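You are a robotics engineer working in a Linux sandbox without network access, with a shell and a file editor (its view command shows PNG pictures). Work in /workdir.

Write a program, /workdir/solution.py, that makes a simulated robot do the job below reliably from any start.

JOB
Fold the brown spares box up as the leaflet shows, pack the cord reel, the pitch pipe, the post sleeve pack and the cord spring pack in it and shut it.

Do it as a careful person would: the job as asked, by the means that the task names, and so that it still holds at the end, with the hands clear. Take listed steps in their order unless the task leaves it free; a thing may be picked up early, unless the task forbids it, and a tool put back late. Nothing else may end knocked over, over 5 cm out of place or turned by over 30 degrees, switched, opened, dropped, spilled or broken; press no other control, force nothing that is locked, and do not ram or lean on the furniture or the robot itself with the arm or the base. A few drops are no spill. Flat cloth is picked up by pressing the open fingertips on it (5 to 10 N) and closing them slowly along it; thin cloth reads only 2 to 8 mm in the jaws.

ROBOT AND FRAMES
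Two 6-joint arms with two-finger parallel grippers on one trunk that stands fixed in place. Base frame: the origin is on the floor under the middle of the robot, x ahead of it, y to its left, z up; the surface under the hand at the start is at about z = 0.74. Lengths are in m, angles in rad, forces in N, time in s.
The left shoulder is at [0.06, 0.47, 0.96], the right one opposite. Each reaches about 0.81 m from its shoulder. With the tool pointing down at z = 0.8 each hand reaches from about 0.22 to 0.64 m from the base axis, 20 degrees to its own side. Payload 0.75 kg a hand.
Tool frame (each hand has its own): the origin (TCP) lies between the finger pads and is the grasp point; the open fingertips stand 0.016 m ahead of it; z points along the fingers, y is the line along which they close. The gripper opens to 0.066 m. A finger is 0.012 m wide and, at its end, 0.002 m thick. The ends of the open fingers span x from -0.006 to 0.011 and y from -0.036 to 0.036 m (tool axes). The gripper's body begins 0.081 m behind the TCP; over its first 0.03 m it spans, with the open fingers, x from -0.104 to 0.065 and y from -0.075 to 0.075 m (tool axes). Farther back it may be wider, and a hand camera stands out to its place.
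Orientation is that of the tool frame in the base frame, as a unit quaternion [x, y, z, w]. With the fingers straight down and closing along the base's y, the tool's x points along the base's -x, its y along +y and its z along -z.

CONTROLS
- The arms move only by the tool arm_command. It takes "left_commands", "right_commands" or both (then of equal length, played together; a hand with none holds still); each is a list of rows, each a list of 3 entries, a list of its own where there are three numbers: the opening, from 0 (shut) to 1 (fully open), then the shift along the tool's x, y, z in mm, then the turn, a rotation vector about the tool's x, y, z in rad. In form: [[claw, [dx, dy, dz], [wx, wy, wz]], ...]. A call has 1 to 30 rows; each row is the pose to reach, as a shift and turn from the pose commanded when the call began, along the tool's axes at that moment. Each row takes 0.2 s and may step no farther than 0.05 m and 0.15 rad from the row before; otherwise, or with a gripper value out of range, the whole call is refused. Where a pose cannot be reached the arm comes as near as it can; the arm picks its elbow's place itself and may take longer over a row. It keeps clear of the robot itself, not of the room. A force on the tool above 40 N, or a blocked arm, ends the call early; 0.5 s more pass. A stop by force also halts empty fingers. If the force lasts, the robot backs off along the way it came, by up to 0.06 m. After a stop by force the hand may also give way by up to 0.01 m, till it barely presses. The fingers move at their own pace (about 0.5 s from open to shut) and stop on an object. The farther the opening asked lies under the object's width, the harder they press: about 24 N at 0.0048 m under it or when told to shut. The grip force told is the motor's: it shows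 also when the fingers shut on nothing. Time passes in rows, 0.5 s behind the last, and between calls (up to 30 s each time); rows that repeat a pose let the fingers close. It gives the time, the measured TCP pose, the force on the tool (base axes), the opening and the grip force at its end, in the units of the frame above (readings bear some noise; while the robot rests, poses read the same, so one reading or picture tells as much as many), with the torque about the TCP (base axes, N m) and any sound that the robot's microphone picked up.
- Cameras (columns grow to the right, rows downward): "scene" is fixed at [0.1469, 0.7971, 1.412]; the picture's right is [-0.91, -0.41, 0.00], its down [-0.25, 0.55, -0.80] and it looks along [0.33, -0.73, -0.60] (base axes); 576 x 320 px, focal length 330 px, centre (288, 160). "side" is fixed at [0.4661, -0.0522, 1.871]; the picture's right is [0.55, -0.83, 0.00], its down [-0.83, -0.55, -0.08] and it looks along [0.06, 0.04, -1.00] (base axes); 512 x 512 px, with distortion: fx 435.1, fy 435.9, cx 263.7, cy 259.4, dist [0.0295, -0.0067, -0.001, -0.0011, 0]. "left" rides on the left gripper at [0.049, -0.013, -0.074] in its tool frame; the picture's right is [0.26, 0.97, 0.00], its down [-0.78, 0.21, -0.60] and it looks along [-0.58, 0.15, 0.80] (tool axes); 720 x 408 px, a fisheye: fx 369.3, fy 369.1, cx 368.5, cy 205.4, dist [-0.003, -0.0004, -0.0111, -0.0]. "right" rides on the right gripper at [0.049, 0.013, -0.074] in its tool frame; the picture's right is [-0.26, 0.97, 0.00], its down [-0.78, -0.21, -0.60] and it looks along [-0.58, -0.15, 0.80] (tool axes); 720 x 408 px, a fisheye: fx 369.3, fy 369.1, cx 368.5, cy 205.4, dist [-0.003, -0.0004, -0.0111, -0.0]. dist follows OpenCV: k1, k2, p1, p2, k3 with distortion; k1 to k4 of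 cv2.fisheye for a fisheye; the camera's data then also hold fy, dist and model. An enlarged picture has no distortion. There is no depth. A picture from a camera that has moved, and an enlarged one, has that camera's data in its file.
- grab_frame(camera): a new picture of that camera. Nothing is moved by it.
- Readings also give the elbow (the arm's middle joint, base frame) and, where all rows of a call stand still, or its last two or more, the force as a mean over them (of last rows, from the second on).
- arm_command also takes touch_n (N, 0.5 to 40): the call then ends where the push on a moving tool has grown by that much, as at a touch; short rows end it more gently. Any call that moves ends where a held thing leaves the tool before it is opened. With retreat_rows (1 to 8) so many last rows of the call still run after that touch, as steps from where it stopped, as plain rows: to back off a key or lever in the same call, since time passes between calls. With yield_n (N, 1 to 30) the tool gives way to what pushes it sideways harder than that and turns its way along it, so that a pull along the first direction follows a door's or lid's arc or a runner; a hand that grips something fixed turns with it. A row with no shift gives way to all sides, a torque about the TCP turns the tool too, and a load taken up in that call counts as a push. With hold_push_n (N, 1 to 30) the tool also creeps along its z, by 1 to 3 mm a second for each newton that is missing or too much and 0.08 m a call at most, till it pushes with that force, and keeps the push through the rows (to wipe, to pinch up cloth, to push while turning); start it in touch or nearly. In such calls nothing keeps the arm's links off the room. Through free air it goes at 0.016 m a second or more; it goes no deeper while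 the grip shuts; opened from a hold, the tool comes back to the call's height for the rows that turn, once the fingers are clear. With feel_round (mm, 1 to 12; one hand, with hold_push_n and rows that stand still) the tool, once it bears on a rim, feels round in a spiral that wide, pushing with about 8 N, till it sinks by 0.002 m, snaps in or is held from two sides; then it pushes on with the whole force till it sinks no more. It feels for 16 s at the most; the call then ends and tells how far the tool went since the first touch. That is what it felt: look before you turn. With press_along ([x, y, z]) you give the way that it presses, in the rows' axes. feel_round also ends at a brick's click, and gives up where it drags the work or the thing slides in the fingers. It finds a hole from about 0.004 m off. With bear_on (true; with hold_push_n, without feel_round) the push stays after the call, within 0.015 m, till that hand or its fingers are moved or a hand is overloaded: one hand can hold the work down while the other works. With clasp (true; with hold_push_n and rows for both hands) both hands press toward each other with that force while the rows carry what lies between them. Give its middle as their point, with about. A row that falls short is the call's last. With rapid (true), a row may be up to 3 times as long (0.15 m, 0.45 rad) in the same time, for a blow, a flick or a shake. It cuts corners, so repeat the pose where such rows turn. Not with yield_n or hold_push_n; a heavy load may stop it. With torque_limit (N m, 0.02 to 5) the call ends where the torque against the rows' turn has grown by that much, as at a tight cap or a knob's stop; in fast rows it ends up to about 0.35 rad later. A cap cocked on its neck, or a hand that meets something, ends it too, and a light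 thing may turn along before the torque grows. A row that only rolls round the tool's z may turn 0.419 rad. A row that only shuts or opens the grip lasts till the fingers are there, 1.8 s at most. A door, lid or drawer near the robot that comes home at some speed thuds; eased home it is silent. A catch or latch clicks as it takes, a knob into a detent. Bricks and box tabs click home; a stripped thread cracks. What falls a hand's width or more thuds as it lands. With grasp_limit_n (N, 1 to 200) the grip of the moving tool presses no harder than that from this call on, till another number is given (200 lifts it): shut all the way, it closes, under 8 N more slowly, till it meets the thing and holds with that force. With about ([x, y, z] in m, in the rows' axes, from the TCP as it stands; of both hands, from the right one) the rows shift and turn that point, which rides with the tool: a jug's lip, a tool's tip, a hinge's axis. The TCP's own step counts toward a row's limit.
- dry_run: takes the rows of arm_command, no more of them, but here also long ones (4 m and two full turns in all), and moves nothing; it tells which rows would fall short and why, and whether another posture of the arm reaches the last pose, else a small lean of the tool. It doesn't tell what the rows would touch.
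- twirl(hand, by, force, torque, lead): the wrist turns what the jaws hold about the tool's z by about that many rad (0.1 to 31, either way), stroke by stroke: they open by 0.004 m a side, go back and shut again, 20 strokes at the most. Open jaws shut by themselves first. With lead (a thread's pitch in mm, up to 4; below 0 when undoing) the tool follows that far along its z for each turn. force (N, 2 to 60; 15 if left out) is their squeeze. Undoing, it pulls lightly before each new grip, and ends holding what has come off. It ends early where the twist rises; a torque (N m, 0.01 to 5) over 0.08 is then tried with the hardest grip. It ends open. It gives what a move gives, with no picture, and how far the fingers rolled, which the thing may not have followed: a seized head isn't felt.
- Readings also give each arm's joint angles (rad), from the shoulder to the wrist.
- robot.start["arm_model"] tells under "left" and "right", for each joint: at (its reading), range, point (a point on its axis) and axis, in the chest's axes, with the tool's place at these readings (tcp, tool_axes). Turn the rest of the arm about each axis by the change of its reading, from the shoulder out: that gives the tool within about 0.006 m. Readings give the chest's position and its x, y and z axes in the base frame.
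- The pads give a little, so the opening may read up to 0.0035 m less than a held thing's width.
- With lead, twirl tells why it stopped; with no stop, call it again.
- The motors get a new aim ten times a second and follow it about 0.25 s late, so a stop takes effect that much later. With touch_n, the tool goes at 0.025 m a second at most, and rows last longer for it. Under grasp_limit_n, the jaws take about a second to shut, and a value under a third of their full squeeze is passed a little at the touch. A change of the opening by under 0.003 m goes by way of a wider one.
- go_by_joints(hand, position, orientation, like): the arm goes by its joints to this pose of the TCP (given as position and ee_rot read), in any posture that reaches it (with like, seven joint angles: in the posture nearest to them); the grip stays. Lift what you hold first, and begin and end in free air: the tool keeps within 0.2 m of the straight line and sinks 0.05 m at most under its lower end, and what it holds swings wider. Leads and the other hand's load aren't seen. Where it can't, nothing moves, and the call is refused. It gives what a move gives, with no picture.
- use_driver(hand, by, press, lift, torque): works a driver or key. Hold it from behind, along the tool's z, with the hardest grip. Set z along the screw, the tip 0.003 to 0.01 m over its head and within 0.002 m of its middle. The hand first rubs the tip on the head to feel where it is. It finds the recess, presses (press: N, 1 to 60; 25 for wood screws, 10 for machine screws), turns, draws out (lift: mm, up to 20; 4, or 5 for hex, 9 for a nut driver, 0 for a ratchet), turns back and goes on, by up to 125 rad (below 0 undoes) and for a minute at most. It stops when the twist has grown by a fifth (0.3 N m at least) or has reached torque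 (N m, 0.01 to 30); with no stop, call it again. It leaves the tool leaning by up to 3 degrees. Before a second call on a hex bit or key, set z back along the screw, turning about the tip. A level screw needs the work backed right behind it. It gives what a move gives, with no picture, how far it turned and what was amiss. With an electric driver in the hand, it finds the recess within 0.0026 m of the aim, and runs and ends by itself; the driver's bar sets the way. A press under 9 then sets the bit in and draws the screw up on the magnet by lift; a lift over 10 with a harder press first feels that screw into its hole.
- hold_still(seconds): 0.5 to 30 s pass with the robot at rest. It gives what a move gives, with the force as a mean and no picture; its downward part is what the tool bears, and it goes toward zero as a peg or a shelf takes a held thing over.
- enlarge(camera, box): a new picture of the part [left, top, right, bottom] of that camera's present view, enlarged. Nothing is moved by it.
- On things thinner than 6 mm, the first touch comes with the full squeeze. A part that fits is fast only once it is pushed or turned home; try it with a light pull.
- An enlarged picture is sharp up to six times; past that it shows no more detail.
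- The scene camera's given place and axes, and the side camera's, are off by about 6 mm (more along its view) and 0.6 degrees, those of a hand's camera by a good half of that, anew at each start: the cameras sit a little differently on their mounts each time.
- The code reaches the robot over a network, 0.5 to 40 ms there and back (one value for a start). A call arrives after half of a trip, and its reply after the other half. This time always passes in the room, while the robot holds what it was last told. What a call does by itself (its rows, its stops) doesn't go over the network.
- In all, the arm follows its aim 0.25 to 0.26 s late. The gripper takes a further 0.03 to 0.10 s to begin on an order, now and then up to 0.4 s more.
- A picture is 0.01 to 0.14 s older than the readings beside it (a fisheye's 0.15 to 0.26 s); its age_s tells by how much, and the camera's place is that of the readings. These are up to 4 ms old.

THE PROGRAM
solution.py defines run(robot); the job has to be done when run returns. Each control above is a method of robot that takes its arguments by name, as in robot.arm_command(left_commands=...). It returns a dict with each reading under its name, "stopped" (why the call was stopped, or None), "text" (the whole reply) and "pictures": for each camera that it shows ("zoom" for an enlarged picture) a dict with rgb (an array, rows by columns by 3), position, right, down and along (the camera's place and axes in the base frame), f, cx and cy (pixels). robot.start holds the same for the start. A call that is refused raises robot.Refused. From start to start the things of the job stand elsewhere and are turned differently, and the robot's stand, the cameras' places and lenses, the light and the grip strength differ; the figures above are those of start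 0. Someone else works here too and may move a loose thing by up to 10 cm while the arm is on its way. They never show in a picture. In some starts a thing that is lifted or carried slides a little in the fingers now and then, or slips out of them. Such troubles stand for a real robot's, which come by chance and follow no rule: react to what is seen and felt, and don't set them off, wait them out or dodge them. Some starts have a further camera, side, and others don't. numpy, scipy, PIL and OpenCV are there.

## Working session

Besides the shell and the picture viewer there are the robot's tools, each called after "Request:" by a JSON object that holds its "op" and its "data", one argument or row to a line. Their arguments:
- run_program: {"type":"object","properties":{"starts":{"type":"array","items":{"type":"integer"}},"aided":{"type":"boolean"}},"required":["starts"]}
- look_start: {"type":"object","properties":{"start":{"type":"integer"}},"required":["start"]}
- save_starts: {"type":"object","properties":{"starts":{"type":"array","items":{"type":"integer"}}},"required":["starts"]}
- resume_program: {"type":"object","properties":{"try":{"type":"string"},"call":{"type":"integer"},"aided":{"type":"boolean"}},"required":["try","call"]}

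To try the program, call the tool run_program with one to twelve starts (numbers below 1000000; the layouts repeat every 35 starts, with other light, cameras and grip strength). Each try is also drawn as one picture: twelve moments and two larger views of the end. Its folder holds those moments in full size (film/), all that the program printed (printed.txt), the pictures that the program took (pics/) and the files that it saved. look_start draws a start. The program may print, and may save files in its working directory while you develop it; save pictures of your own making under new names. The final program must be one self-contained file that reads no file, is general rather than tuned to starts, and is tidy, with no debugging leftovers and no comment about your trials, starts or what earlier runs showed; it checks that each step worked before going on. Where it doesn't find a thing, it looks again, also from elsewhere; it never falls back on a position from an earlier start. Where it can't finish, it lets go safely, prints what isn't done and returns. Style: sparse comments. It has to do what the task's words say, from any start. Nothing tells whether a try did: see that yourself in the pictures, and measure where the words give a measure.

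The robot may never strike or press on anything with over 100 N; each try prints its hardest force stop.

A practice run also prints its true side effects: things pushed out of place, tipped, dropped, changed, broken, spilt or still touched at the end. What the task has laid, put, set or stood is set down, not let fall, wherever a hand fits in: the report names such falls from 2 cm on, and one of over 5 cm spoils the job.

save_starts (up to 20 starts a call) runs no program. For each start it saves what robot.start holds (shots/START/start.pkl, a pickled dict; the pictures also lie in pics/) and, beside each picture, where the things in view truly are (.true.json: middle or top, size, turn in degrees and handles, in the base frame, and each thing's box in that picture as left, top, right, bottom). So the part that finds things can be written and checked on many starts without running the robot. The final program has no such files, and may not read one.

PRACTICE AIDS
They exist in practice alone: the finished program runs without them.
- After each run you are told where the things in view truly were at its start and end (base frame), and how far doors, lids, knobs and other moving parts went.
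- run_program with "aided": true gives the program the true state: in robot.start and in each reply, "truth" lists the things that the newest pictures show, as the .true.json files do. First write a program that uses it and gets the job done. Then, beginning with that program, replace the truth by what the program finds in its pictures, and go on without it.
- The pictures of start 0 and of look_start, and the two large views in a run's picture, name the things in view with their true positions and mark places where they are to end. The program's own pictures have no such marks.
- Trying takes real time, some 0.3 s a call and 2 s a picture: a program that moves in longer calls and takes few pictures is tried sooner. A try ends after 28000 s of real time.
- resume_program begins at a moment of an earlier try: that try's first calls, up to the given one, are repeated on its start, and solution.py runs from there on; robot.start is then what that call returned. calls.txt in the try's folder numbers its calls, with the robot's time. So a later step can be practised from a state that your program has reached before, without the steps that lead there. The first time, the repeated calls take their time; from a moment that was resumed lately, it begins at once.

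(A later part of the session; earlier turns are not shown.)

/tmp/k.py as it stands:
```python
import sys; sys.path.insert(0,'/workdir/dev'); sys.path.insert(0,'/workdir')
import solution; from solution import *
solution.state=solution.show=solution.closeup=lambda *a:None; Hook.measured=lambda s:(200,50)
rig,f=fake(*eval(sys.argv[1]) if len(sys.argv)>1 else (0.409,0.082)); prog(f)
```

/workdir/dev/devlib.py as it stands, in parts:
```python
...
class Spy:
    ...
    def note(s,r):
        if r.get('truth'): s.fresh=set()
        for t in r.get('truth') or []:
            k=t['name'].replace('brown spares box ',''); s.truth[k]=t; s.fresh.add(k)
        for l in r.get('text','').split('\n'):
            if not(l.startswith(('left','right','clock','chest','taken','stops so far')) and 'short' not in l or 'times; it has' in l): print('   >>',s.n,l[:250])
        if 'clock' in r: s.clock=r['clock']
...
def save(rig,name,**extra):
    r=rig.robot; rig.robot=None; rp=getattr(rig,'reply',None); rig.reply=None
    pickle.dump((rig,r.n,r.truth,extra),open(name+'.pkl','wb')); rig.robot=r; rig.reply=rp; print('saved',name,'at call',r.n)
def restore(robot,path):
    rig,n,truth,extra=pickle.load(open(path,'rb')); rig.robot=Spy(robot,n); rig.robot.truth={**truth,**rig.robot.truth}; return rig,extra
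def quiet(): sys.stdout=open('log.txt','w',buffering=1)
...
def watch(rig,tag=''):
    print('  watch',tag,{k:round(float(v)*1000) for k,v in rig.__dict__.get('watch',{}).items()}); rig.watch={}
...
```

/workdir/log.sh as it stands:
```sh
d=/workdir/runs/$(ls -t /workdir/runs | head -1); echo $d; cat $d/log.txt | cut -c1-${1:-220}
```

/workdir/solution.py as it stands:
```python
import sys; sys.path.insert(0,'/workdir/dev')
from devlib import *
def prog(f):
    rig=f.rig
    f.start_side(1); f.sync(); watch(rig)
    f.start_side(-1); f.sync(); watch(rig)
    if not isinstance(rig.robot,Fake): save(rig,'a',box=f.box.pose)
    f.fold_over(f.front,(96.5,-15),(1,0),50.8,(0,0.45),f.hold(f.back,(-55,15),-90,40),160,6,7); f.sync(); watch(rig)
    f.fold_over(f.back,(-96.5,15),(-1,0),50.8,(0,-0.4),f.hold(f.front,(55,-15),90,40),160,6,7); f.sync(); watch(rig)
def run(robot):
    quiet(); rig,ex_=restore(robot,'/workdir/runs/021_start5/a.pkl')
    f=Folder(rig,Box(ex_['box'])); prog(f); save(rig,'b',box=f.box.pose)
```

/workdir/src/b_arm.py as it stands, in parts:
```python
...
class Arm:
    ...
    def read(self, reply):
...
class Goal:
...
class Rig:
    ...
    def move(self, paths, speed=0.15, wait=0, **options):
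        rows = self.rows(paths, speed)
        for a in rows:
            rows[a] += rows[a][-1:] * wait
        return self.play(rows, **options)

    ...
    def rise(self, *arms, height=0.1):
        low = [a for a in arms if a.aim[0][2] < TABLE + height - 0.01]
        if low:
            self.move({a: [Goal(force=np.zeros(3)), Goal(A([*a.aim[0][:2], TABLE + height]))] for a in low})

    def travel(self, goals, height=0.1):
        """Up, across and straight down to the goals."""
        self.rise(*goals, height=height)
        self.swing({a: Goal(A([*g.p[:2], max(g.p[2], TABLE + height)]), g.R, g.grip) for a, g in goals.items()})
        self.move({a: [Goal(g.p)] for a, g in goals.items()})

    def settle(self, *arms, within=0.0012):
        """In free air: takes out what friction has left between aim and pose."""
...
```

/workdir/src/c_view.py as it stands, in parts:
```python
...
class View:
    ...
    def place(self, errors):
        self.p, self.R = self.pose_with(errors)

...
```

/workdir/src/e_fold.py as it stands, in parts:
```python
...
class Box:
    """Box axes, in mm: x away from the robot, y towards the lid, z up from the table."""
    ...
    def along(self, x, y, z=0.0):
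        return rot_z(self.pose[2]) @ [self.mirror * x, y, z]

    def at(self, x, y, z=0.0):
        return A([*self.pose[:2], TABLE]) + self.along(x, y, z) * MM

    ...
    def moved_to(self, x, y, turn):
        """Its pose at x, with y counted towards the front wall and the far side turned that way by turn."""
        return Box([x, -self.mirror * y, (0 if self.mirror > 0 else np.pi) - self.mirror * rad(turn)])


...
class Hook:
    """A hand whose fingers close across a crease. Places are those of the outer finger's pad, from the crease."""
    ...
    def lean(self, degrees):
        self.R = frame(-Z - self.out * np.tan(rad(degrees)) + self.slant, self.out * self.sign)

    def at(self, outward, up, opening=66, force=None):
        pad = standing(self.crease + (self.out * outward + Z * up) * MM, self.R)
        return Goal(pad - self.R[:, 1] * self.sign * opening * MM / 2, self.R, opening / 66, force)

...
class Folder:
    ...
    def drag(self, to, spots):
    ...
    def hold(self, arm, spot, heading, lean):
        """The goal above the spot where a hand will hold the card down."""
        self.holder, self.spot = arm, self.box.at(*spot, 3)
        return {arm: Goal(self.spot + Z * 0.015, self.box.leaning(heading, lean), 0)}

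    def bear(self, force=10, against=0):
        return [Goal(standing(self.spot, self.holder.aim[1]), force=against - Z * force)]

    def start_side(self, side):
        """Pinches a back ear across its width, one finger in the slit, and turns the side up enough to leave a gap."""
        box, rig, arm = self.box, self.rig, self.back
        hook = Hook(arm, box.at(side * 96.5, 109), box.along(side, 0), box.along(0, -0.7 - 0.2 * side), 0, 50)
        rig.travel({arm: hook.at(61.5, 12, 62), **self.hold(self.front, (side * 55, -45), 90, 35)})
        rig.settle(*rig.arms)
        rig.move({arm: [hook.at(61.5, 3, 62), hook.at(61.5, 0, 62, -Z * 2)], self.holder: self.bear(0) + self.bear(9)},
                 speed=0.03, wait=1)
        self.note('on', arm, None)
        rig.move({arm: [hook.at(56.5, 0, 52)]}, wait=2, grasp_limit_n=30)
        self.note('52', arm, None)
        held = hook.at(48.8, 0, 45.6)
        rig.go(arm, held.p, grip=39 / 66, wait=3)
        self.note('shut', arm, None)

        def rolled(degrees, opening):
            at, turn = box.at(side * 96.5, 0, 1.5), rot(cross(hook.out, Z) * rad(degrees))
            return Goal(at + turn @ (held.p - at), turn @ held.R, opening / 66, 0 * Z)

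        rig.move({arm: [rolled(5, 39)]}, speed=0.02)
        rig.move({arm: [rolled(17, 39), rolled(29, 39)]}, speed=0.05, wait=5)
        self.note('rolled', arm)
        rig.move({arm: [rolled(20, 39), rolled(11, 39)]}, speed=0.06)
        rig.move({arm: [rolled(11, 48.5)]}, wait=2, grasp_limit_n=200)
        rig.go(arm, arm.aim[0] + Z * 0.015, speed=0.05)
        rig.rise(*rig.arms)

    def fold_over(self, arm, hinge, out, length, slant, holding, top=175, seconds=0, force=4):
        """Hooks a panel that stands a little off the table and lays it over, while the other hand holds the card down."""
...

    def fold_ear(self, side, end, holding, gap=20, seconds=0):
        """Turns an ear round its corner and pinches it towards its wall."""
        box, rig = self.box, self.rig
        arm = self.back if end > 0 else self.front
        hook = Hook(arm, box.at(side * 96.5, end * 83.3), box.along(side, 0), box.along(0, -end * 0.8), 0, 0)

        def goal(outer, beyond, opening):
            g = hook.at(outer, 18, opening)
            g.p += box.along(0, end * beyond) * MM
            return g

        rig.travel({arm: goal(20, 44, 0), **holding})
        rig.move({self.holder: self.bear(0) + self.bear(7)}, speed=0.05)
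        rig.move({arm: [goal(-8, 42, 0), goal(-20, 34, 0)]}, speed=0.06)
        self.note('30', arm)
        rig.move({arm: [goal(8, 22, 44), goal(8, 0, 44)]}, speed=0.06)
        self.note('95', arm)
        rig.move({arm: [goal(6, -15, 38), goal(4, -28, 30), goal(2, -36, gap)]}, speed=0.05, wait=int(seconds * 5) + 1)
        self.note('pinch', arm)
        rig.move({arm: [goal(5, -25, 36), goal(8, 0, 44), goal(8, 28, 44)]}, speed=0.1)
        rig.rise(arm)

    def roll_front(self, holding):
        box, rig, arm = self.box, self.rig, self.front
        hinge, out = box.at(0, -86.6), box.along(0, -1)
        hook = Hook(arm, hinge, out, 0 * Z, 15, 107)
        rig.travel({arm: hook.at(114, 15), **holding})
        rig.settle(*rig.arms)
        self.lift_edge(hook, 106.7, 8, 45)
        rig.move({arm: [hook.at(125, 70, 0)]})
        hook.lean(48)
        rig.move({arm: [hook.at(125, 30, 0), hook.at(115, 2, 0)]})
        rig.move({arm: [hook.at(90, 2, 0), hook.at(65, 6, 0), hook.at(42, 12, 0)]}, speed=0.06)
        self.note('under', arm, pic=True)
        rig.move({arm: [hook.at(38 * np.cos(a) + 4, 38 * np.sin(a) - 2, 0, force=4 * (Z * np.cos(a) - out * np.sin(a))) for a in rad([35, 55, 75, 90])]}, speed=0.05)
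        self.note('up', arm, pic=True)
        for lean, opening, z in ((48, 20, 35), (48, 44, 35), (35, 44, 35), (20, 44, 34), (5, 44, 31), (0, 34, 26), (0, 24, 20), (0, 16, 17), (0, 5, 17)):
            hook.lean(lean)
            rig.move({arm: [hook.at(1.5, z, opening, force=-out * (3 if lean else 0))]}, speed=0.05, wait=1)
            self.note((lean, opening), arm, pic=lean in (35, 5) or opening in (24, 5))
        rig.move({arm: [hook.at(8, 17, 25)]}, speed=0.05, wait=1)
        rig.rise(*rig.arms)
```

Request:
{"op": "resume_program", "data": {
  "try": "021_start5",
  "call": 76,
  "aided": true
}}

```text
start 5: the program ran to its end; ended at 159 s after 59 calls; force stops 0; side effects: none; picture: runs/039_start5/film.png
truly, at the start (base frame, m): brown spares box middle [0.419, 0.119, 0.741], turned -172.0 degrees; cord reel middle [0.348, 0.378, 0.751], turned 176.0 degrees; brown spares box inside top [0.419, 0.117, 0.743], turned -172.0 degrees; pitch pipe middle [0.539, 0.362, 0.749], turned -23.0 degrees; post sleeve pack middle [0.317, -0.304, 0.75], turned -81.0 degrees; cord spring pack middle [0.388, -0.306, 0.749], turned -107.0 degrees; brown spares box right lid wing middle [0.34, -0.117, 0.741], turned to 0.0 degrees (shut 90.0, open 0.0); brown spares box right back ear middle [0.314, -0.009, 0.741], turned to 0.0 degrees (shut 90.0, open 0.0); brown spares box lid middle [0.45, -0.098, 0.741], turned to 0.0 degrees (shut 90.0, open 0.0); brown spares box back wall middle [0.435, 0.008, 0.741], turned to -0.0 degrees (shut 90.0, open 0.0); brown spares box front wall middle [0.403, 0.23, 0.741], turned to -0.0 degrees (shut 90.0, open 0.0); brown spares box wall top middle [0.398, 0.259, 0.741], turned to -0.0 degrees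 (shut 90.0, open 0.0); brown spares box right front ear middle [0.282, 0.213, 0.741], turned to -0.0 degrees (shut 90.0, open 0.0); brown spares box inner wall middle [0.394, 0.287, 0.741], turned to -0.0 degrees (shut 90.0, open 0.0); brown spares box lid flap middle [0.465, -0.199, 0.741], turned to 0.0 degrees (shut 90.0, open 0.0); brown spares box right side middle [0.298, 0.102, 0.741], turned to 0.0 degrees (shut 90.0, open 0.0)
truly, at the end (base frame, m): brown spares box middle [0.414, 0.084, 0.741], turned -178.0 degrees; cord reel middle [0.348, 0.378, 0.751], turned 176.0 degrees; brown spares box inside top [0.414, 0.082, 0.743], turned -178.0 degrees; pitch pipe middle [0.539, 0.362, 0.749], turned -23.0 degrees; post sleeve pack middle [0.317, -0.304, 0.75], turned -81.0 degrees; cord spring pack middle [0.388, -0.306, 0.749], turned -107.0 degrees; brown spares box right side middle [0.317, 0.081, 0.767], turned to 89.6 degrees (shut 90.0, open 0.0); brown spares box right back ear middle [0.307, -0.028, 0.767], turned to -28.3 degrees (shut 90.0, open 0.0); brown spares box left side middle [0.536, 0.088, 0.742], turned to 0.3 degrees (shut 90.0, open 0.0); brown spares box front wall middle [0.411, 0.196, 0.742], turned to 0.3 degrees (shut 90.0, open 0.0); brown spares box left front ear middle [0.533, 0.2, 0.742], turned to 0.3 degrees (shut 90.0, open 0.0); brown spares box back wall middle [0.417, -0.028, 0.742], turned to 0.0 degrees (shut 90.0, open 0.0); brown spares box right front ear middle [0.3, 0.19, 0.767], turned to -28.2 degrees (shut 90.0, open 0.0); brown spares box wall top middle [0.41, 0.225, 0.742], turned to -0.0 degrees (shut 90.0, open 0.0); brown spares box left back ear middle [0.539, -0.024, 0.742], turned to 0.1 degrees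 (shut 90.0, open 0.0); brown spares box inner wall middle [0.409, 0.253, 0.742], turned to -0.0 degrees (shut 90.0, open 0.0)
truly, parts that move: brown spares box right lid wing turns from 90 (shut) to 0 (open) degrees: 0 at the start, 0 to 0.4 on the way, 0.4 at the end; brown spares box right back ear turns from 90 (shut) to 0 (open) degrees: 0 at the start, -59.1 to 1 on the way, -28.3 at the end; brown spares box lid turns from 90 (shut) to 0 (open) degrees: 0 at the start, -0.1 to 0 on the way, -0 at the end; brown spares box back wall turns from 90 (shut) to 0 (open) degrees: -0 at the start, -0 to 0.2 on the way, 0 at the end; brown spares box front wall turns from 90 (shut) to 0 (open) degrees: -0 at the start, -0 to 0.3 on the way, 0.3 at the end; brown spares box wall top turns from 90 (shut) to 0 (open) degrees: -0 at the start, -0 to -0 on the way, -0 at the end; brown spares box right front ear turns from 90 (shut) to 0 (open) degrees: -0 at the start, -59.1 to -0 on the way, -28.2 at the end; brown spares box inner wall turns from 90 (shut) to 0 (open) degrees: -0 at the start, -0 to -0 on the way, -0 at the end
```

```bash
cd /workdir && ./log.sh
```

```text
/workdir/runs/039_start5
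  on: p [126.9 108.2   6.1] err [-0.1 -0.8  2.1] F [-15.   8.   7.] w 62.7 [82]  | RS=0.2 LS=0.2 | box [0.409, 0.082, 0.741] -178.0 0
  52: p [127.3 107.7   6.3] err [ 0.3 -1.3  2.3] F [-9.  4.  5.] w 51.9 [83]  | RS=0.2 LS=0.1 | box [0.41, 0.082, 0.741] -178.0 0
  shut: p [123.9 109.1   6.3] err [1.4 0.1 2.3] F [13. -7. -1.] w 39.1 [84]  | RS=0.2 LS=0.0 | box [0.41, 0.082, 0.741] -177.0 0
  rolled: p [117.9 108.1  16.4] err [-0.2 -0.9  0.1] F [ 8. -4. -5.] w 39.1 [87]  | RS=0.2 LS=0.0 | box [0.41, 0.081, 0.741] -177.0 0
[92] sync | RS=0.2 LS=0.0 | box [0.41, 0.081, 0.741] -177.0 0
  watch  {'hands': 21, 'plat': 117, '-foot': -590, 'body z': 23, 'elbow': 83, 'q4': 35}
  on: p [-127.2  108.5    4.7] err [-0.2 -0.5  2. ] F [-3.  5. 10.] w 61.5 [97]  | RS=0.2 LS=0.0 | box [0.41, 0.081, 0.741] -177.0 0
  52: p [-124.1  108.4    4.5] err [ 2.9 -0.6  1.8] F [1. 3. 9.] w 52.4 [98]  | RS=0.2 LS=0.0 | box [0.41, 0.081, 0.741] -177.0 0
  shut: p [-123.5  108.5    3. ] err [-1.  -0.5  0.3] F [-7.  8.  8.] w 44.2 [99]  | RS=0.1 LS=0.0 | box [0.411, 0.081, 0.741] -177.0 0
  rolled: p [-119.6  108.4   14.2] err [-0.9 -0.6 -1. ] F [-9. 10.  5.] w 44.2 [102]  | RS=28.6 LS=0.0 RBE=-2.1 | box [0.411, 0.081, 0.741] -177.0 0
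[107] sync | RS=10.1 LS=0.0 RBE=1.0 | box [0.411, 0.081, 0.741] -177.0 0
  watch  {'hands': 68, 'plat': 36, '-foot': -485, 'body z': 43, 'elbow': 123, 'q4': 41}
saved a at call 107
  50: p [ 84.9 -10.9  30. ] err [-10.7   6.2  -6.5] F [12.  8. -4.] w 65.9 [115]  | RS=10.1 LS=0.0 RBE=1.0 | box [0.411, 0.081, 0.741] -177.0 0
  top: p [ 20.6 -20.8  11. ] err [ -7.3  -3.6 -12.7] F [-3. -4.  4.] w 65.9 [118]  | RS=10.1 LS=0.0 RBE=1.0 | box [0.411, 0.082, 0.741] -177.0 0
[121] sync | RS=10.1 LS=0.0 RBE=1.0 | box [0.411, 0.082, 0.741] -177.0 0
  watch  {'hands': 41, 'plat': 104, '-foot': -584, 'body z': 34, 'elbow': 78, 'q4': 52}
  50: p [-106.1   15.9   27.4] err [-10.5  -1.1  -9. ] F [-12.   6.  -4.] w 65.9 [129]  | RS=34.7 LS=0.0 RBE=1.0 | box [0.412, 0.083, 0.741] -178.0 0
  top: p [-31.3  15.3  23.3] err [-3.3 -1.6 -0.4] F [-6.  3. 12.] w 65.9 [132]  | RS=155.1 LS=0.3 RFE=-59.1 RBE=-59.1 | box [0.414, 0.084, 0.741] -178.0 0
[135] sync | RS=89.6 LS=0.3 RFE=-28.2 RBE=-28.3 | box [0.414, 0.084, 0.741] -178.0 0
  watch  {'hands': 37, 'plat': 21, '-foot': -506, 'body z': 34, 'elbow': 113, 'q4': 51}
saved b at call 135
```

```bash
cd /workdir
python3 - <<'E'
s=open('/workdir/src/e_fold.py').read()
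a=s.index("        hook = Hook(arm, box.at(side * 96.5, 109)"); b=s.index("        self.note('shut', arm, None)")
new='''        hook = Hook(arm, box.at(side * 96.5, 109), box.along(side, 0), box.along(0, -0.7 - 0.2 * side), 8, 50)
        rig.travel({arm: hook.at(55, 12, 52), **self.hold(self.front, (side * 55, -45), 90, 35)})
        rig.settle(*rig.arms)
        rig.move({arm: [hook.at(55, 0, 45.8, -Z)], self.holder: self.bear(0) + self.bear(9)}, speed=0.03, wait=1, grasp_limit_n=30)
        self.note('down', arm, None)
        rig.move({arm: [hook.at(48, 0, 45.8, -Z - hook.out * 5)]}, speed=0.03, wait=1)
        self.note('edge', arm, None)
        hook.lean(-1)
        rig.move({arm: [hook.at(48.5, 0, 45.8, -Z * 3 - hook.out * 2)]}, speed=0.03, wait=1)
        self.note('level', arm, None)
        hook.lean(0)
        held = hook.at(48.8, 0, 45.6)
        rig.go(arm, held.p, held.R, 39 / 66, -Z * 2, wait=3)
'''
open('/workdir/src/e_fold.py','w').write(s[:a]+new+s[b:])
E
python3 /tmp/k.py
```

```text
Traceback (most recent call last):
  File "/tmp/k.py", line 4, in <module>
    rig,f=fake(*eval(sys.argv[1]) if len(sys.argv)>1 else (0.409,0.082)); prog(f)
                                                                          ~~~~^^^
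  File "/workdir/solution.py", line 5, in prog
    f.start_side(1); f.sync(); watch(rig)
    ~~~~~~~~~~~~^^^
  File "<string>", line 581, in start_side
  File "<string>", line 264, in move
  File "<string>", line 222, in rows
devlib.Failed: the right hand does not reach [ 0.537 -0.029  0.75 ]
```

Request:
{"op": "resume_program", "data": {
  "try": "021_start5",
  "call": 76,
  "aided": true
}}

```text
start 5: the program crashed; ended at 78 s after 1 calls; force stops 0; side effects: none; picture: runs/040_start5/film.png
truly, at the start (base frame, m): brown spares box middle [0.419, 0.119, 0.741], turned -172.0 degrees; cord reel middle [0.348, 0.378, 0.751], turned 176.0 degrees; brown spares box inside top [0.419, 0.117, 0.743], turned -172.0 degrees; pitch pipe middle [0.539, 0.362, 0.749], turned -23.0 degrees; post sleeve pack middle [0.317, -0.304, 0.75], turned -81.0 degrees; cord spring pack middle [0.388, -0.306, 0.749], turned -107.0 degrees; brown spares box right lid wing middle [0.34, -0.117, 0.741], turned to 0.0 degrees (shut 90.0, open 0.0); brown spares box right back ear middle [0.314, -0.009, 0.741], turned to 0.0 degrees (shut 90.0, open 0.0); brown spares box lid middle [0.45, -0.098, 0.741], turned to 0.0 degrees (shut 90.0, open 0.0); brown spares box back wall middle [0.435, 0.008, 0.741], turned to -0.0 degrees (shut 90.0, open 0.0); brown spares box front wall middle [0.403, 0.23, 0.741], turned to -0.0 degrees (shut 90.0, open 0.0); brown spares box wall top middle [0.398, 0.259, 0.741], turned to -0.0 degrees (shut 90.0, open 0.0); brown spares box right front ear middle [0.282, 0.213, 0.741], turned to -0.0 degrees (shut 90.0, open 0.0); brown spares box inner wall middle [0.394, 0.287, 0.741], turned to -0.0 degrees (shut 90.0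, open 0.0); brown spares box lid flap middle [0.465, -0.199, 0.741], turned to 0.0 degrees (shut 90.0, open 0.0); brown spares box right side middle [0.298, 0.102, 0.741], turned to 0.0 degrees (shut 90.0, open 0.0)
truly, at the end (base frame, m): brown spares box middle [0.409, 0.082, 0.742], turned -178.0 degrees; cord reel middle [0.348, 0.378, 0.751], turned 176.0 degrees; brown spares box inside top [0.409, 0.08, 0.743], turned -178.0 degrees; pitch pipe middle [0.539, 0.362, 0.749], turned -23.0 degrees; post sleeve pack middle [0.317, -0.304, 0.75], turned -81.0 degrees; cord spring pack middle [0.388, -0.306, 0.749], turned -107.0 degrees; brown spares box left back ear middle [0.535, -0.025, 0.742], turned to 0.1 degrees (shut 90.0, open 0.0); brown spares box left side middle [0.531, 0.087, 0.742], turned to 0.2 degrees (shut 90.0, open 0.0); brown spares box front wall middle [0.405, 0.194, 0.742], turned to 0.0 degrees (shut 90.0, open 0.0); brown spares box left front ear middle [0.527, 0.199, 0.742], turned to 0.0 degrees (shut 90.0, open 0.0); brown spares box left lid wing middle [0.529, -0.136, 0.742], turned to 0.4 degrees (shut 90.0, open 0.0); brown spares box wall top middle [0.404, 0.223, 0.742], turned to -0.0 degrees (shut 90.0, open 0.0); brown spares box back wall middle [0.413, -0.03, 0.742], turned to -0.0 degrees (shut 90.0, open 0.0); brown spares box inner wall middle [0.403, 0.252, 0.742], turned to -0.0 degrees (shut 90.0, open 0.0); brown spares box lid middle [0.417, -0.137, 0.741], turned to 0.0 degrees (shut 90.0, open 0.0); brown spares box right side middle [0.287, 0.078, 0.742], turned to 0.2 degrees (shut 90.0, open 0.0)
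truly, parts that move: brown spares box right lid wing turns from 90 (shut) to 0 (open) degrees: 0 at the start, 0 to 0.4 on the way, 0.4 at the end; brown spares box right back ear turns from 90 (shut) to 0 (open) degrees: 0 at the start, 0 to 0.1 on the way, 0.1 at the end; brown spares box lid turns from 90 (shut) to 0 (open) degrees: 0 at the start, 0 to 0 on the way, 0 at the end; brown spares box back wall turns from 90 (shut) to 0 (open) degrees: -0 at the start, -0 to -0 on the way, -0 at the end; brown spares box front wall turns from 90 (shut) to 0 (open) degrees: -0 at the start, -0 to -0 on the way, 0 at the end; brown spares box wall top turns from 90 (shut) to 0 (open) degrees: -0 at the start, -0 to -0 on the way, -0 at the end; brown spares box right front ear turns from 90 (shut) to 0 (open) degrees: -0 at the start, -0 to -0 on the way, 0 at the end; brown spares box inner wall turns from 90 (shut) to 0 (open) degrees: -0 at the start, -0 to -0 on the way, -0 at the end
Traceback (most recent call last):
  File "solution.py", line 12, in run
    f=Folder(rig,Box(ex_['box'])); prog(f); save(rig,'b',box=f.box.pose)
                                   ~~~~^^^
  File "solution.py", line 5, in prog
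    f.start_side(1); f.sync(); watch(rig)
    ~~~~~~~~~~~~^^^
  File "<string>", line 579, in start_side
  File "<string>", line 298, in travel
  File "<string>", line 264, in move
  File "<string>", line 222, in rows
devlib.Failed: the right hand does not reach [ 0.539 -0.024  0.758]
```

```bash
cd /workdir && ./log.sh
```

```text
/workdir/runs/040_start5
```

```bash
cd /workdir && cat > solution.py <<'E'
import sys; sys.path.insert(0,'/workdir/dev')
from devlib import *
def prog(f):
    rig=f.rig
    f.start_side(1); f.sync(); watch(rig)
    f.start_side(-1); f.sync(); watch(rig)
    if not isinstance(rig.robot,Fake): save(rig,'a',box=f.box.pose)
    f.fold_over(f.back,(96.5,25),(1,0),50.8,(0,-0.55),f.hold(f.front,(-50,-40),90,40),160,6,7); f.sync(); watch(rig)
    f.fold_over(f.back,(-96.5,25),(-1,0),50.8,(0,-0.4),f.hold(f.front,(40,-40),90,40),160,6,7); f.sync(); watch(rig)
def run(robot):
    quiet(); rig,ex_=restore(robot,'/workdir/runs/021_start5/a.pkl')
    f=Folder(rig,Box(ex_['box'])); f.drag(f.box.moved_to(0.405,0.02,0),[(0,-50),(0,180)]); f.sync()
    prog(f); save(rig,'b',box=f.box.pose)
E
for p in "(0.405,0.04)" "(0.405,0.02)" "(0.42,0.02)" "(0.405,0.0)"; do echo $p; python3 /tmp/k.py $p 2>&1 | grep -v '^  File\|^    '; done
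```

```text
(0.405,0.04)
  watch  {'hands': 9000, 'plat': 154, '-foot': -594, 'body z': 10, 'elbow': 98, 'q4': 37}
Traceback (most recent call last):
devlib.Failed: the right hand does not reach [ 0.279 -0.07   0.758]
(0.405,0.02)
  watch  {'hands': 9000, 'plat': 154, '-foot': -594, 'body z': 10, 'elbow': 105, 'q4': 40}
Traceback (most recent call last):
devlib.Failed: the right hand does not reach [ 0.279 -0.09   0.758]
(0.42,0.02)
  watch  {'hands': 9000, 'plat': 157, '-foot': -609, 'body z': 10, 'elbow': 94, 'q4': 41}
Traceback (most recent call last):
devlib.Failed: the right hand does not reach [ 0.294 -0.09   0.758]
(0.405,0.0)
  watch  {'hands': 9000, 'plat': 154, '-foot': -594, 'body z': 10, 'elbow': 112, 'q4': 43}
Traceback (most recent call last):
devlib.Failed: the right hand does not reach [ 0.279 -0.11   0.758]
```

```bash
cd /workdir && sed -i 's/box.along(0, -0.7 - 0.2 \* side), 8, 50)/box.along(0, -0.45 - 0.25 * side), 6.5, 50)/' src/e_fold.py && sed -i 's/(0,-0.4),f.hold(f.front,(40/(0,-0.2),f.hold(f.front,(40/' solution.py && for p in "(0.405,0.04)" "(0.405,0.02)" "(0.42,0.02)" "(0.405,0.0)"; do echo $p; python3 /tmp/k.py $p 2>&1 | grep -v '^  File\|^    '; done
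```

```text
(0.405,0.04)
  watch  {'hands': 99, 'plat': 151, '-foot': -588, 'body z': 33, 'elbow': 91, 'q4': 23}
  watch  {'hands': 41, 'plat': 10, '-foot': -475, 'body z': 43, 'elbow': 135, 'q4': 47}
Traceback (most recent call last):
devlib.Failed: the right hand does not reach [0.527 0.013 0.84 ]
(0.405,0.02)
  watch  {'hands': 99, 'plat': 151, '-foot': -588, 'body z': 33, 'elbow': 99, 'q4': 25}
  watch  {'hands': 40, 'plat': 10, '-foot': -475, 'body z': 43, 'elbow': 142, 'q4': 45}
Traceback (most recent call last):
devlib.Failed: the right hand does not reach [ 0.527 -0.007  0.84 ]
(0.42,0.02)
  watch  {'hands': 99, 'plat': 154, '-foot': -603, 'body z': 33, 'elbow': 87, 'q4': 27}
  watch  {'hands': 40, 'plat': 25, '-foot': -491, 'body z': 43, 'elbow': 134, 'q4': 47}
Traceback (most recent call last):
devlib.Failed: the right hand does not reach [ 0.542 -0.007  0.84 ]
(0.405,0.0)
  watch  {'hands': 9000, 'plat': 156, '-foot': -588, 'body z': 27, 'elbow': 108, 'q4': 28}
  watch  {'hands': 45, 'plat': 10, '-foot': -491, 'body z': 43, 'elbow': 139, 'q4': 41}
Traceback (most recent call last):
devlib.Failed: the right hand does not reach [ 0.527 -0.027  0.84 ]
```

```bash
cd /workdir && sed -i 's/f.fold_over(f.back,(96.5,25),(1,0),50.8,(0,-0.55),f.hold(f.front,(-50,-40),90,40)/f.fold_over(f.front,(96.5,-55),(1,0),50.8,(0,0.5),f.hold(f.back,(-30,0),-90,40)/; s/moved_to(0.405,0.02,0)/moved_to(0.41,0.035,0)/' solution.py && for p in "(0.41,0.04)" "(0.41,0.03)" "(0.42,0.04)" "(0.40,0.04)"; do echo $p; python3 /tmp/k.py $p 2>&1 | grep -v '^  File\|^    '; done
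```

```text
(0.41,0.04)
  watch  {'hands': 99, 'plat': 152, '-foot': -593, 'body z': 33, 'elbow': 86, 'q4': 24}
  watch  {'hands': 40, 'plat': 15, '-foot': -480, 'body z': 43, 'elbow': 133, 'q4': 47}
  watch  {'hands': 31, 'plat': 111, '-foot': -587, 'body z': 34, 'elbow': 76, 'q4': 51}
  watch  {'hands': 42, 'plat': 16, '-foot': -495, 'body z': 34, 'elbow': 117, 'q4': 66}
(0.41,0.03)
  watch  {'hands': 99, 'plat': 152, '-foot': -593, 'body z': 33, 'elbow': 91, 'q4': 24}
  watch  {'hands': 40, 'plat': 15, '-foot': -480, 'body z': 43, 'elbow': 136, 'q4': 47}
  watch  {'hands': 31, 'plat': 110, '-foot': -587, 'body z': 34, 'elbow': 70, 'q4': 51}
  watch  {'hands': 42, 'plat': 16, '-foot': -495, 'body z': 34, 'elbow': 114, 'q4': 64}
(0.42,0.04)
  watch  {'hands': 99, 'plat': 154, '-foot': -603, 'body z': 33, 'elbow': 77, 'q4': 25}
  watch  {'hands': 40, 'plat': 25, '-foot': -491, 'body z': 43, 'elbow': 128, 'q4': 49}
  watch  {'hands': 31, 'plat': 120, '-foot': -597, 'body z': 34, 'elbow': 64, 'q4': 53}
  watch  {'hands': 42, 'plat': 26, '-foot': -505, 'body z': 34, 'elbow': 112, 'q4': 67}
(0.40,0.04)
  watch  {'hands': 99, 'plat': 151, '-foot': -583, 'body z': 33, 'elbow': 95, 'q4': 22}
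  watch  {'hands': 41, 'plat': 6, '-foot': -470, 'body z': 43, 'elbow': 138, 'q4': 46}
  watch  {'hands': 31, 'plat': 101, '-foot': -577, 'body z': 34, 'elbow': 85, 'q4': 49}
  watch  {'hands': 42, 'plat': 7, '-foot': -485, 'body z': 34, 'elbow': 123, 'q4': 64}
```

Request:
{"op": "resume_program", "data": {
  "try": "021_start5",
  "call": 76,
  "aided": true
}}

```text
start 5: the program ran to its end; ended at 169 s after 68 calls; force stops 0; side effects: none; picture: runs/041_start5/film.png
truly, at the start (base frame, m): brown spares box middle [0.419, 0.119, 0.741], turned -172.0 degrees; cord reel middle [0.348, 0.378, 0.751], turned 176.0 degrees; brown spares box inside top [0.419, 0.117, 0.743], turned -172.0 degrees; pitch pipe middle [0.539, 0.362, 0.749], turned -23.0 degrees; post sleeve pack middle [0.317, -0.304, 0.75], turned -81.0 degrees; cord spring pack middle [0.388, -0.306, 0.749], turned -107.0 degrees; brown spares box right lid wing middle [0.34, -0.117, 0.741], turned to 0.0 degrees (shut 90.0, open 0.0); brown spares box right back ear middle [0.314, -0.009, 0.741], turned to 0.0 degrees (shut 90.0, open 0.0); brown spares box lid middle [0.45, -0.098, 0.741], turned to 0.0 degrees (shut 90.0, open 0.0); brown spares box back wall middle [0.435, 0.008, 0.741], turned to -0.0 degrees (shut 90.0, open 0.0); brown spares box front wall middle [0.403, 0.23, 0.741], turned to -0.0 degrees (shut 90.0, open 0.0); brown spares box wall top middle [0.398, 0.259, 0.741], turned to -0.0 degrees (shut 90.0, open 0.0); brown spares box right front ear middle [0.282, 0.213, 0.741], turned to -0.0 degrees (shut 90.0, open 0.0); brown spares box inner wall middle [0.394, 0.287, 0.741], turned to -0.0 degrees (shut 90.0, open 0.0); brown spares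 box lid flap middle [0.465, -0.199, 0.741], turned to 0.0 degrees (shut 90.0, open 0.0); brown spares box right side middle [0.298, 0.102, 0.741], turned to 0.0 degrees (shut 90.0, open 0.0)
truly, at the end (base frame, m): brown spares box middle [0.416, 0.048, 0.742], turned -180.0 degrees; cord reel middle [0.348, 0.378, 0.751], turned 176.0 degrees; brown spares box inside top [0.416, 0.047, 0.743], turned -180.0 degrees; pitch pipe middle [0.539, 0.362, 0.749], turned -23.0 degrees; post sleeve pack middle [0.302, -0.305, 0.75], turned -68.0 degrees; cord spring pack middle [0.391, -0.33, 0.749], turned -92.0 degrees; brown spares box right side middle [0.32, 0.048, 0.767], turned to 91.4 degrees (shut 90.0, open 0.0); brown spares box left side middle [0.514, 0.049, 0.767], turned to 86.0 degrees (shut 90.0, open 0.0); brown spares box right back ear middle [0.304, -0.059, 0.767], turned to -34.8 degrees (shut 90.0, open 0.0); brown spares box left front ear middle [0.52, 0.16, 0.766], turned to -13.8 degrees (shut 90.0, open 0.0); brown spares box front wall middle [0.415, 0.16, 0.742], turned to 0.0 degrees (shut 90.0, open 0.0); brown spares box wall top middle [0.415, 0.189, 0.742], turned to -0.0 degrees (shut 90.0, open 0.0); brown spares box back wall middle [0.416, -0.064, 0.741], turned to -0.0 degrees (shut 90.0, open 0.0); brown spares box right front ear middle [0.302, 0.155, 0.767], turned to -34.8 degrees (shut 90.0, open 0.0); brown spares box inner wall middle [0.414, 0.218, 0.742], turned to -0.0 degrees (shut 90.0, open 0.0); brown spares box left back ear middle [0.521, -0.062, 0.766], turned to -13.8 degrees (shut 90.0, open 0.0)
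truly, parts that move: brown spares box right lid wing turns from 90 (shut) to 0 (open) degrees: 0 at the start, 0 to 0.4 on the way, 0.4 at the end; brown spares box right back ear turns from 90 (shut) to 0 (open) degrees: 0 at the start, -68 to 0.3 on the way, -34.8 at the end; brown spares box lid turns from 90 (shut) to 0 (open) degrees: 0 at the start, -0.1 to 0 on the way, -0 at the end; brown spares box back wall turns from 90 (shut) to 0 (open) degrees: -0 at the start, -0 to 0.1 on the way, -0 at the end; brown spares box front wall turns from 90 (shut) to 0 (open) degrees: -0 at the start, -0 to 0.1 on the way, 0 at the end; brown spares box wall top turns from 90 (shut) to 0 (open) degrees: -0 at the start, -0 to -0 on the way, -0 at the end; brown spares box right front ear turns from 90 (shut) to 0 (open) degrees: -0 at the start, -68 to 0.1 on the way, -34.8 at the end; brown spares box inner wall turns from 90 (shut) to 0 (open) degrees: -0 at the start, -0 to -0 on the way, -0 at the end
```

```bash
cd /workdir && ./log.sh
```

```text
/workdir/runs/041_start5
[82] sync | RS=0.2 LS=0.3 | box [0.414, 0.045, 0.742] 180.0 0
  down: p [127.7 110.5   8.5] err [-1.   0.3  3.2] F [-11.   6.   2.] w 46.3 [88]  | RS=0.2 LS=0.3 | box [0.415, 0.045, 0.741] 180.0 0
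  edge: p [118.6 111.3   5.3] err [-3.1  1.1 -0.1] F [18. -6. -3.] w 47.2 [89]  | RS=0.2 LS=0.2 | box [0.414, 0.046, 0.741] 179.0 0
  level: p [117.7 110.2   3.4] err [-4.4  1.4  0.2] F [ 2. -1.  0.] w 46.3 [90]  | RS=0.2 LS=0.5 | box [0.413, 0.046, 0.741] 179.0 0
  shut: p [119.8 109.7   3.6] err [-2.7  0.7  0.1] F [-15.  10.   4.] w 44.4 [91]  | RS=0.2 LS=-0.0 LBE=1.2 | box [0.414, 0.045, 0.741] 179.0 0
  rolled: p [115.6 110.   14.8] err [-2.6  1.  -1.1] F [ 8. -6. -8.] w 44.4 [94]  | RS=0.2 LS=28.8 LBE=-1.1 | box [0.414, 0.045, 0.741] 179.0 0
[99] sync | RS=0.2 LS=10.9 LBE=1.3 | box [0.414, 0.046, 0.742] 179.0 0
  watch  {'hands': 21, 'plat': 117, '-foot': -596, 'body z': 33, 'elbow': 81, 'q4': 23}
  down: p [-128.7  110.4    3.4] err [ 0.1  0.9 -0.5] F [ 2. -1.  7.] w 45.2 [105]  | RS=0.2 LS=10.9 | box [0.414, 0.046, 0.741] 179.0 0
  edge: p [-118.7  110.     4.6] err [3.  0.5 0.7] F [-6.  6.  4.] w 46.1 [106]  | RS=0.2 LS=10.8 | box [0.416, 0.047, 0.741] -179.0 0
  level: p [-118.5  109.9    1. ] err [3.6 1.  0.2] F [-5.  8.  6.] w 45.6 [107]  | RS=0.2 LS=10.8 | box [0.417, 0.047, 0.741] -179.0 0
  shut: p [-118.9  110.2    0.6] err [ 3.6  1.2 -0.6] F [ 8. -7. -2.] w 44.7 [108]  | RS=-0.0 LS=10.8 | box [0.416, 0.047, 0.741] -179.0 0
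  rolled: p [-117.6  109.8   12.5] err [ 1.8  0.8 -1.3] F [-6.  9.  2.] w 44.5 [111]  | RS=28.7 LS=10.8 RBE=-1.5 | box [0.416, 0.046, 0.741] -180.0 0
[116] sync | RS=10.4 LS=10.8 | box [0.415, 0.046, 0.741] 180.0 0
  watch  {'hands': 40, 'plat': 17, '-foot': -484, 'body z': 43, 'elbow': 129, 'q4': 50}
saved a at call 116
  50: p [ 93.4 -59.9  39.8] err [-2.2 -2.6  3.3] F [18.  5. -2.] w 65.9 [124]  | RS=10.4 LS=53.1 LBE=1.1 | box [0.415, 0.047, 0.741] -180.0 0
  top: p [ 28.7 -59.6  30.2] err [ 0.7 -2.3  6.4] F [ 5. -0. 13.] w 65.9 [127]  | RS=10.3 LS=148.0 LFE=-32.6 LBE=-32.6 | box [0.415, 0.047, 0.741] -180.0 0
[130] sync | RS=10.3 LS=86.1 LFE=-13.8 LBE=-13.8 | box [0.415, 0.048, 0.741] -180.0 0
  watch  {'hands': 31, 'plat': 114, '-foot': -592, 'body z': 34, 'elbow': 74, 'q4': 53}
  50: p [-101.2   24.7   33.2] err [-5.6 -1.4 -2.7] F [-11.   6.  -2.] w 65.9 [138]  | RS=45.1 LS=86.0 LFE=-13.8 LBE=-13.8 | box [0.415, 0.048, 0.741] -180.0 0
  top: p [-27.5  24.6  23.8] err [ 0.6 -1.5  0.6] F [-5.  3. 10.] w 65.8 [141]  | RS=157.8 LS=86.0 RFE=-68.0 LFE=-13.8 RBE=-68.0 LBE=-13.8 | box [0.416, 0.048, 0.741] -180.0 0
[144] sync | RS=91.4 LS=86.0 RFE=-34.8 LFE=-13.8 RBE=-34.8 LBE=-13.8 | box [0.416, 0.048, 0.742] -180.0 0
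  watch  {'hands': 42, 'plat': 22, '-foot': -499, 'body z': 34, 'elbow': 115, 'q4': 66}
saved b at call 144
```

```bash
cd /workdir
python3 - <<'E'
s=open('/workdir/src/e_fold.py').read()
a=s.index("    def fold_ear("); b=s.index("    def roll_front(")
new='''    def fold_ear(self, side, end, holding, gap=24, seconds=5):
        """Turns an ear round its corner and pinches it towards its wall."""
        box, rig = self.box, self.rig
        arm = self.back if end > 0 else self.front
        hook = Hook(arm, box.at(side * 96.5, end * 83.3), box.along(side, 0), box.along(0, -end * (0.65 + 0.15 * end)), 0, 0)

        def goal(outer, beyond, opening):
            g = hook.at(outer, 20, opening)
            g.p += box.along(0, end * beyond) * MM
            return g

        rig.travel({arm: goal(54, 24, 0), **holding})
        rig.move({self.holder: self.bear(0) + self.bear(7)}, speed=0.05)
        rig.move({arm: [goal(20, 38, 0), goal(-8, 39, 0), goal(-22, 32, 0)]}, speed=0.08)
        self.note('30', arm)
        rig.move({arm: [goal(8, 22, 44), goal(8, 0, 44)]}, speed=0.06)
        self.note('95', arm)
        rig.move({arm: [goal(6, -15, 38), goal(4, -28, 32), goal(2, -36, gap)]}, speed=0.05, wait=int(seconds * 5) + 1)
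        self.note('pinch', arm)
        rig.move({arm: [goal(5, -25, 36), goal(8, 0, 44), goal(8, 20, 44)]}, speed=0.1)
        rig.rise(arm)

'''
open('/workdir/src/e_fold.py','w').write(s[:a]+new+s[b:])
E
cat > solution.py <<'E'
import sys; sys.path.insert(0,'/workdir/dev')
from devlib import *
def prog(f):
    rig=f.rig
    f.fold_ear(1,-1,f.hold(f.back,(0,45),-90,38)); f.sync(); watch(rig)
    f.fold_ear(-1,-1,f.hold(f.back,(0,45),-90,38)); f.sync(); watch(rig)
    rig.rise(*rig.arms)
def run(robot):
    quiet(); rig,ex_=restore(robot,'/workdir/runs/041_start5/b.pkl')
    f=Folder(rig,Box(ex_['box']))
    prog(f); save(rig,'a',box=f.box.pose)
E
python3 /tmp/k.py "(0.415,0.047)" 2>&1 | grep -v '^  File\|^    '
```

```text
  watch  {'hands': 50, 'plat': 155, '-foot': -596, 'body z': 38, 'elbow': 101, 'q4': 58}
  watch  {'hands': 71, 'plat': 11, '-foot': -493, 'body z': 38, 'elbow': 142, 'q4': 34}
```

Request:
{"op": "resume_program", "data": {
  "try": "041_start5",
  "call": 144,
  "aided": true
}}

```text
start 5: the program ran to its end; ended at 204 s after 28 calls; force stops 0; side effects: none; picture: runs/042_start5/film.png
truly, at the start (base frame, m): brown spares box middle [0.419, 0.119, 0.741], turned -172.0 degrees; cord reel middle [0.348, 0.378, 0.751], turned 176.0 degrees; brown spares box inside top [0.419, 0.117, 0.743], turned -172.0 degrees; pitch pipe middle [0.539, 0.362, 0.749], turned -23.0 degrees; post sleeve pack middle [0.317, -0.304, 0.75], turned -81.0 degrees; cord spring pack middle [0.388, -0.306, 0.749], turned -107.0 degrees; brown spares box right lid wing middle [0.34, -0.117, 0.741], turned to 0.0 degrees (shut 90.0, open 0.0); brown spares box right back ear middle [0.314, -0.009, 0.741], turned to 0.0 degrees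 (shut 90.0, open 0.0); brown spares box lid middle [0.45, -0.098, 0.741], turned to 0.0 degrees (shut 90.0, open 0.0); brown spares box back wall middle [0.435, 0.008, 0.741], turned to -0.0 degrees (shut 90.0, open 0.0); brown spares box front wall middle [0.403, 0.23, 0.741], turned to -0.0 degrees (shut 90.0, open 0.0); brown spares box wall top middle [0.398, 0.259, 0.741], turned to -0.0 degrees (shut 90.0, open 0.0); brown spares box right front ear middle [0.282, 0.213, 0.741], turned to -0.0 degrees (shut 90.0, open 0.0); brown spares box inner wall middle [0.394, 0.287, 0.741], turned to -0.0 degrees (shut 90.0, open 0.0); brown spares box lid flap middle [0.465, -0.199, 0.741], turned to 0.0 degrees (shut 90.0, open 0.0); brown spares box right side middle [0.298, 0.102, 0.741], turned to 0.0 degrees (shut 90.0, open 0.0)
truly, at the end (base frame, m): brown spares box middle [0.405, 0.048, 0.742], turned -173.0 degrees; cord reel middle [0.348, 0.378, 0.751], turned 176.0 degrees; brown spares box inside top [0.405, 0.046, 0.743], turned -173.0 degrees; pitch pipe middle [0.539, 0.362, 0.749], turned -23.0 degrees; post sleeve pack middle [0.302, -0.305, 0.75], turned -68.0 degrees; cord spring pack middle [0.392, -0.333, 0.749], turned -91.0 degrees; brown spares box right front ear middle [0.283, 0.143, 0.767], turned to -26.9 degrees (shut 90.0, open 0.0); brown spares box back wall middle [0.418, -0.064, 0.741], turned to -0.0 degrees (shut 90.0, open 0.0); brown spares box right side middle [0.309, 0.036, 0.767], turned to 91.1 degrees (shut 90.0, open 0.0); brown spares box left side middle [0.502, 0.06, 0.767], turned to 86.1 degrees (shut 90.0, open 0.0); brown spares box left back ear middle [0.522, -0.05, 0.766], turned to -13.8 degrees (shut 90.0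, open 0.0); brown spares box right back ear middle [0.306, -0.072, 0.767], turned to -34.8 degrees (shut 90.0, open 0.0); brown spares box front wall middle [0.391, 0.159, 0.742], turned to 0.1 degrees (shut 90.0, open 0.0); brown spares box wall top middle [0.388, 0.188, 0.742], turned to 0.1 degrees (shut 90.0, open 0.0); brown spares box inner wall middle [0.384, 0.216, 0.742], turned to 1.1 degrees (shut 90.0, open 0.0); brown spares box lid middle [0.431, -0.17, 0.741], turned to 0.0 degrees (shut 90.0, open 0.0)
truly, parts that move: brown spares box right lid wing turns from 90 (shut) to 0 (open) degrees: 0 at the start, 0 to 0.4 on the way, 0.4 at the end; brown spares box right back ear turns from 90 (shut) to 0 (open) degrees: 0 at the start, -68 to 0.3 on the way, -34.8 at the end; brown spares box lid turns from 90 (shut) to 0 (open) degrees: 0 at the start, -0.2 to 0 on the way, 0 at the end; brown spares box back wall turns from 90 (shut) to 0 (open) degrees: -0 at the start, -0 to 1.5 on the way, -0 at the end; brown spares box front wall turns from 90 (shut) to 0 (open) degrees: -0 at the start, -6.1 to 0.2 on the way, 0.1 at the end; brown spares box wall top turns from 90 (shut) to 0 (open) degrees: -0 at the start, -0 to 3.2 on the way, 0.1 at the end; brown spares box right front ear turns from 90 (shut) to 0 (open) degrees: -0 at the start, -68 to 0.1 on the way, -26.9 at the end; brown spares box inner wall turns from 90 (shut) to 0 (open) degrees: -0 at the start, -0 to 1.9 on the way, 1.1 at the end
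```

```bash
cd /workdir && ./log.sh
```

```text
/workdir/runs/042_start5
  30: p [  80.  -121.8   17.1] err [ 5.5 -6.5 -5.6] F [15.  1. -5.] w 0.0 [149]  | RS=91.4 LS=108.5 LFE=19.3 RBE=-34.8 LBE=-13.8 FW=-5.4 WT=2.2 IW=1.9 BW=1.4 | box [0.415, 0.049, 0.743] -179.0 1
  95: p [  96.7 -101.2   23. ] err [ 14.2 -17.9   0.3] F [ -3. -15.   4.] w 42.6 [151]  | RS=91.1 LS=107.1 LFE=23.4 RBE=-34.8 LBE=-13.8 FW=-6.1 WT=3.2 IW=1.5 BW=1.5 | box [0.408, 0.048, 0.744] -175.0 1
  pinch: p [ 90.8 -50.2  21.9] err [ 4.3 -2.9 -0.8] F [-4. -6.  3.] w 23.9 [154]  | RS=91.1 LS=114.8 LFE=2.2 RBE=-34.8 LBE=-13.8 WT=0.6 IW=1.3 | box [0.408, 0.047, 0.741] -175.0 0
[157] sync | RS=91.0 LS=86.4 LFE=5.3 RBE=-34.8 LBE=-13.8 IW=1.1 | box [0.404, 0.048, 0.741] -173.0 0
  watch  {'hands': 50, 'plat': 114, '-foot': -597, 'body z': 38, 'elbow': 100, 'q4': 58}
   >> 161 left hand out of reach, approached as far as the arm can: row 3 (row 3: the arm would meet the robot's body; short by 0.004 m and 0.0 rad)
   >> 163 left hand out of reach, approached as far as the arm can: row 1 (row 1: the arm would meet the robot's body; short by 0.012 m and 0.0 rad)
  30: p [-149.2 -109.2   25.6] err [0. 0. 0.] F [-0. -1.  2.] w 0.0 [164]  | RS=91.0 LS=86.1 RFE=-34.7 RBE=-34.8 LBE=-13.8 IW=1.1 | box [0.404, 0.048, 0.741] -173.0 0
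   >> 165 left hand out of reach, approached as far as the arm can: row 1 (row 1: the arm would meet the robot's body; short by 0.013 m and 0.0 rad)
  95: p [-148.4 -109.7   25.3] err [0. 0. 0.] F [-0. -1.  3.] w 43.8 [166]  | RS=91.0 LS=86.1 RFE=-16.2 RBE=-34.8 LBE=-13.8 IW=1.1 | box [0.404, 0.048, 0.741] -173.0 0
   >> 167 left hand out of reach, approached as far as the arm can: row 1 (row 1: the arm would meet the robot's body; short by 0.012 m and 0.0 rad)
  pinch: p [-148.1 -109.7   25.1] err [0. 0. 0.] F [ 1. -1.  3.] w 37.8 [168]  | RS=91.0 LS=86.1 RFE=-19.2 RBE=-34.8 LBE=-13.8 IW=1.1 | box [0.405, 0.048, 0.741] -173.0 0
   >> 169 left hand out of reach, approached as far as the arm can: row 1 (row 1: the arm would meet the robot's body; short by 0.018 m and 0.0 rad)
[171] sync | RS=91.1 LS=86.1 RFE=-26.9 RBE=-34.8 LBE=-13.8 IW=1.1 | box [0.405, 0.048, 0.741] -173.0 0
  watch  {'hands': 68, 'plat': 4, '-foot': -494, 'body z': 38, 'elbow': 137, 'q4': 22}
saved a at call 172
```

```bash
cd /workdir
python3 - <<'E'
s=open('/workdir/src/e_fold.py').read()
a=s.index("        def goal(outer, beyond, opening):"); b=s.index("    def roll_front(")
new='''        def goals(*places):
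            path = [hook.at(outer, 8, opening) for outer, _, opening in places]
            return [Goal(g.p + box.along(0, end * place[1]) * MM, g.R, g.grip) for g, place in zip(path, places)]

        rig.travel({arm: goals((44, 36, 66))[0], **holding})
        rig.move({self.holder: self.bear(0) + self.bear(7)}, speed=0.05)
        rig.move({arm: goals((0, 42, 66), (-25, 36, 66), (-40, 18, 66), (-42, -7, 66))}, speed=0.06, wait=2)
        self.note('105', arm)
        rig.move({arm: goals((-40, 62, 66), (8, 62, 50))}, speed=0.1)
        self.note('back', arm)
        rig.move({arm: goals((8, 0, 48), (6, -15, 40), (4, -28, 32), (2, -36, gap))}, speed=0.06, wait=int(seconds * 5) + 1)
        self.note('pinch', arm)
        rig.move({arm: goals((5, -25, 36), (8, 0, 48), (8, 30, 48))}, speed=0.1)
        rig.rise(arm)

'''
open('/workdir/src/e_fold.py','w').write(s[:a]+new+s[b:])
E
python3 /tmp/k.py "(0.415,0.047)" 2>&1 | grep -v '^  File\|^    '
```

```text
  watch  {'hands': 49, 'plat': 145, '-foot': -558, 'body z': 38, 'elbow': 125, 'q4': 58}
  watch  {'hands': 76, 'plat': 52, '-foot': -491, 'body z': 38, 'elbow': 142, 'q4': 39}
```

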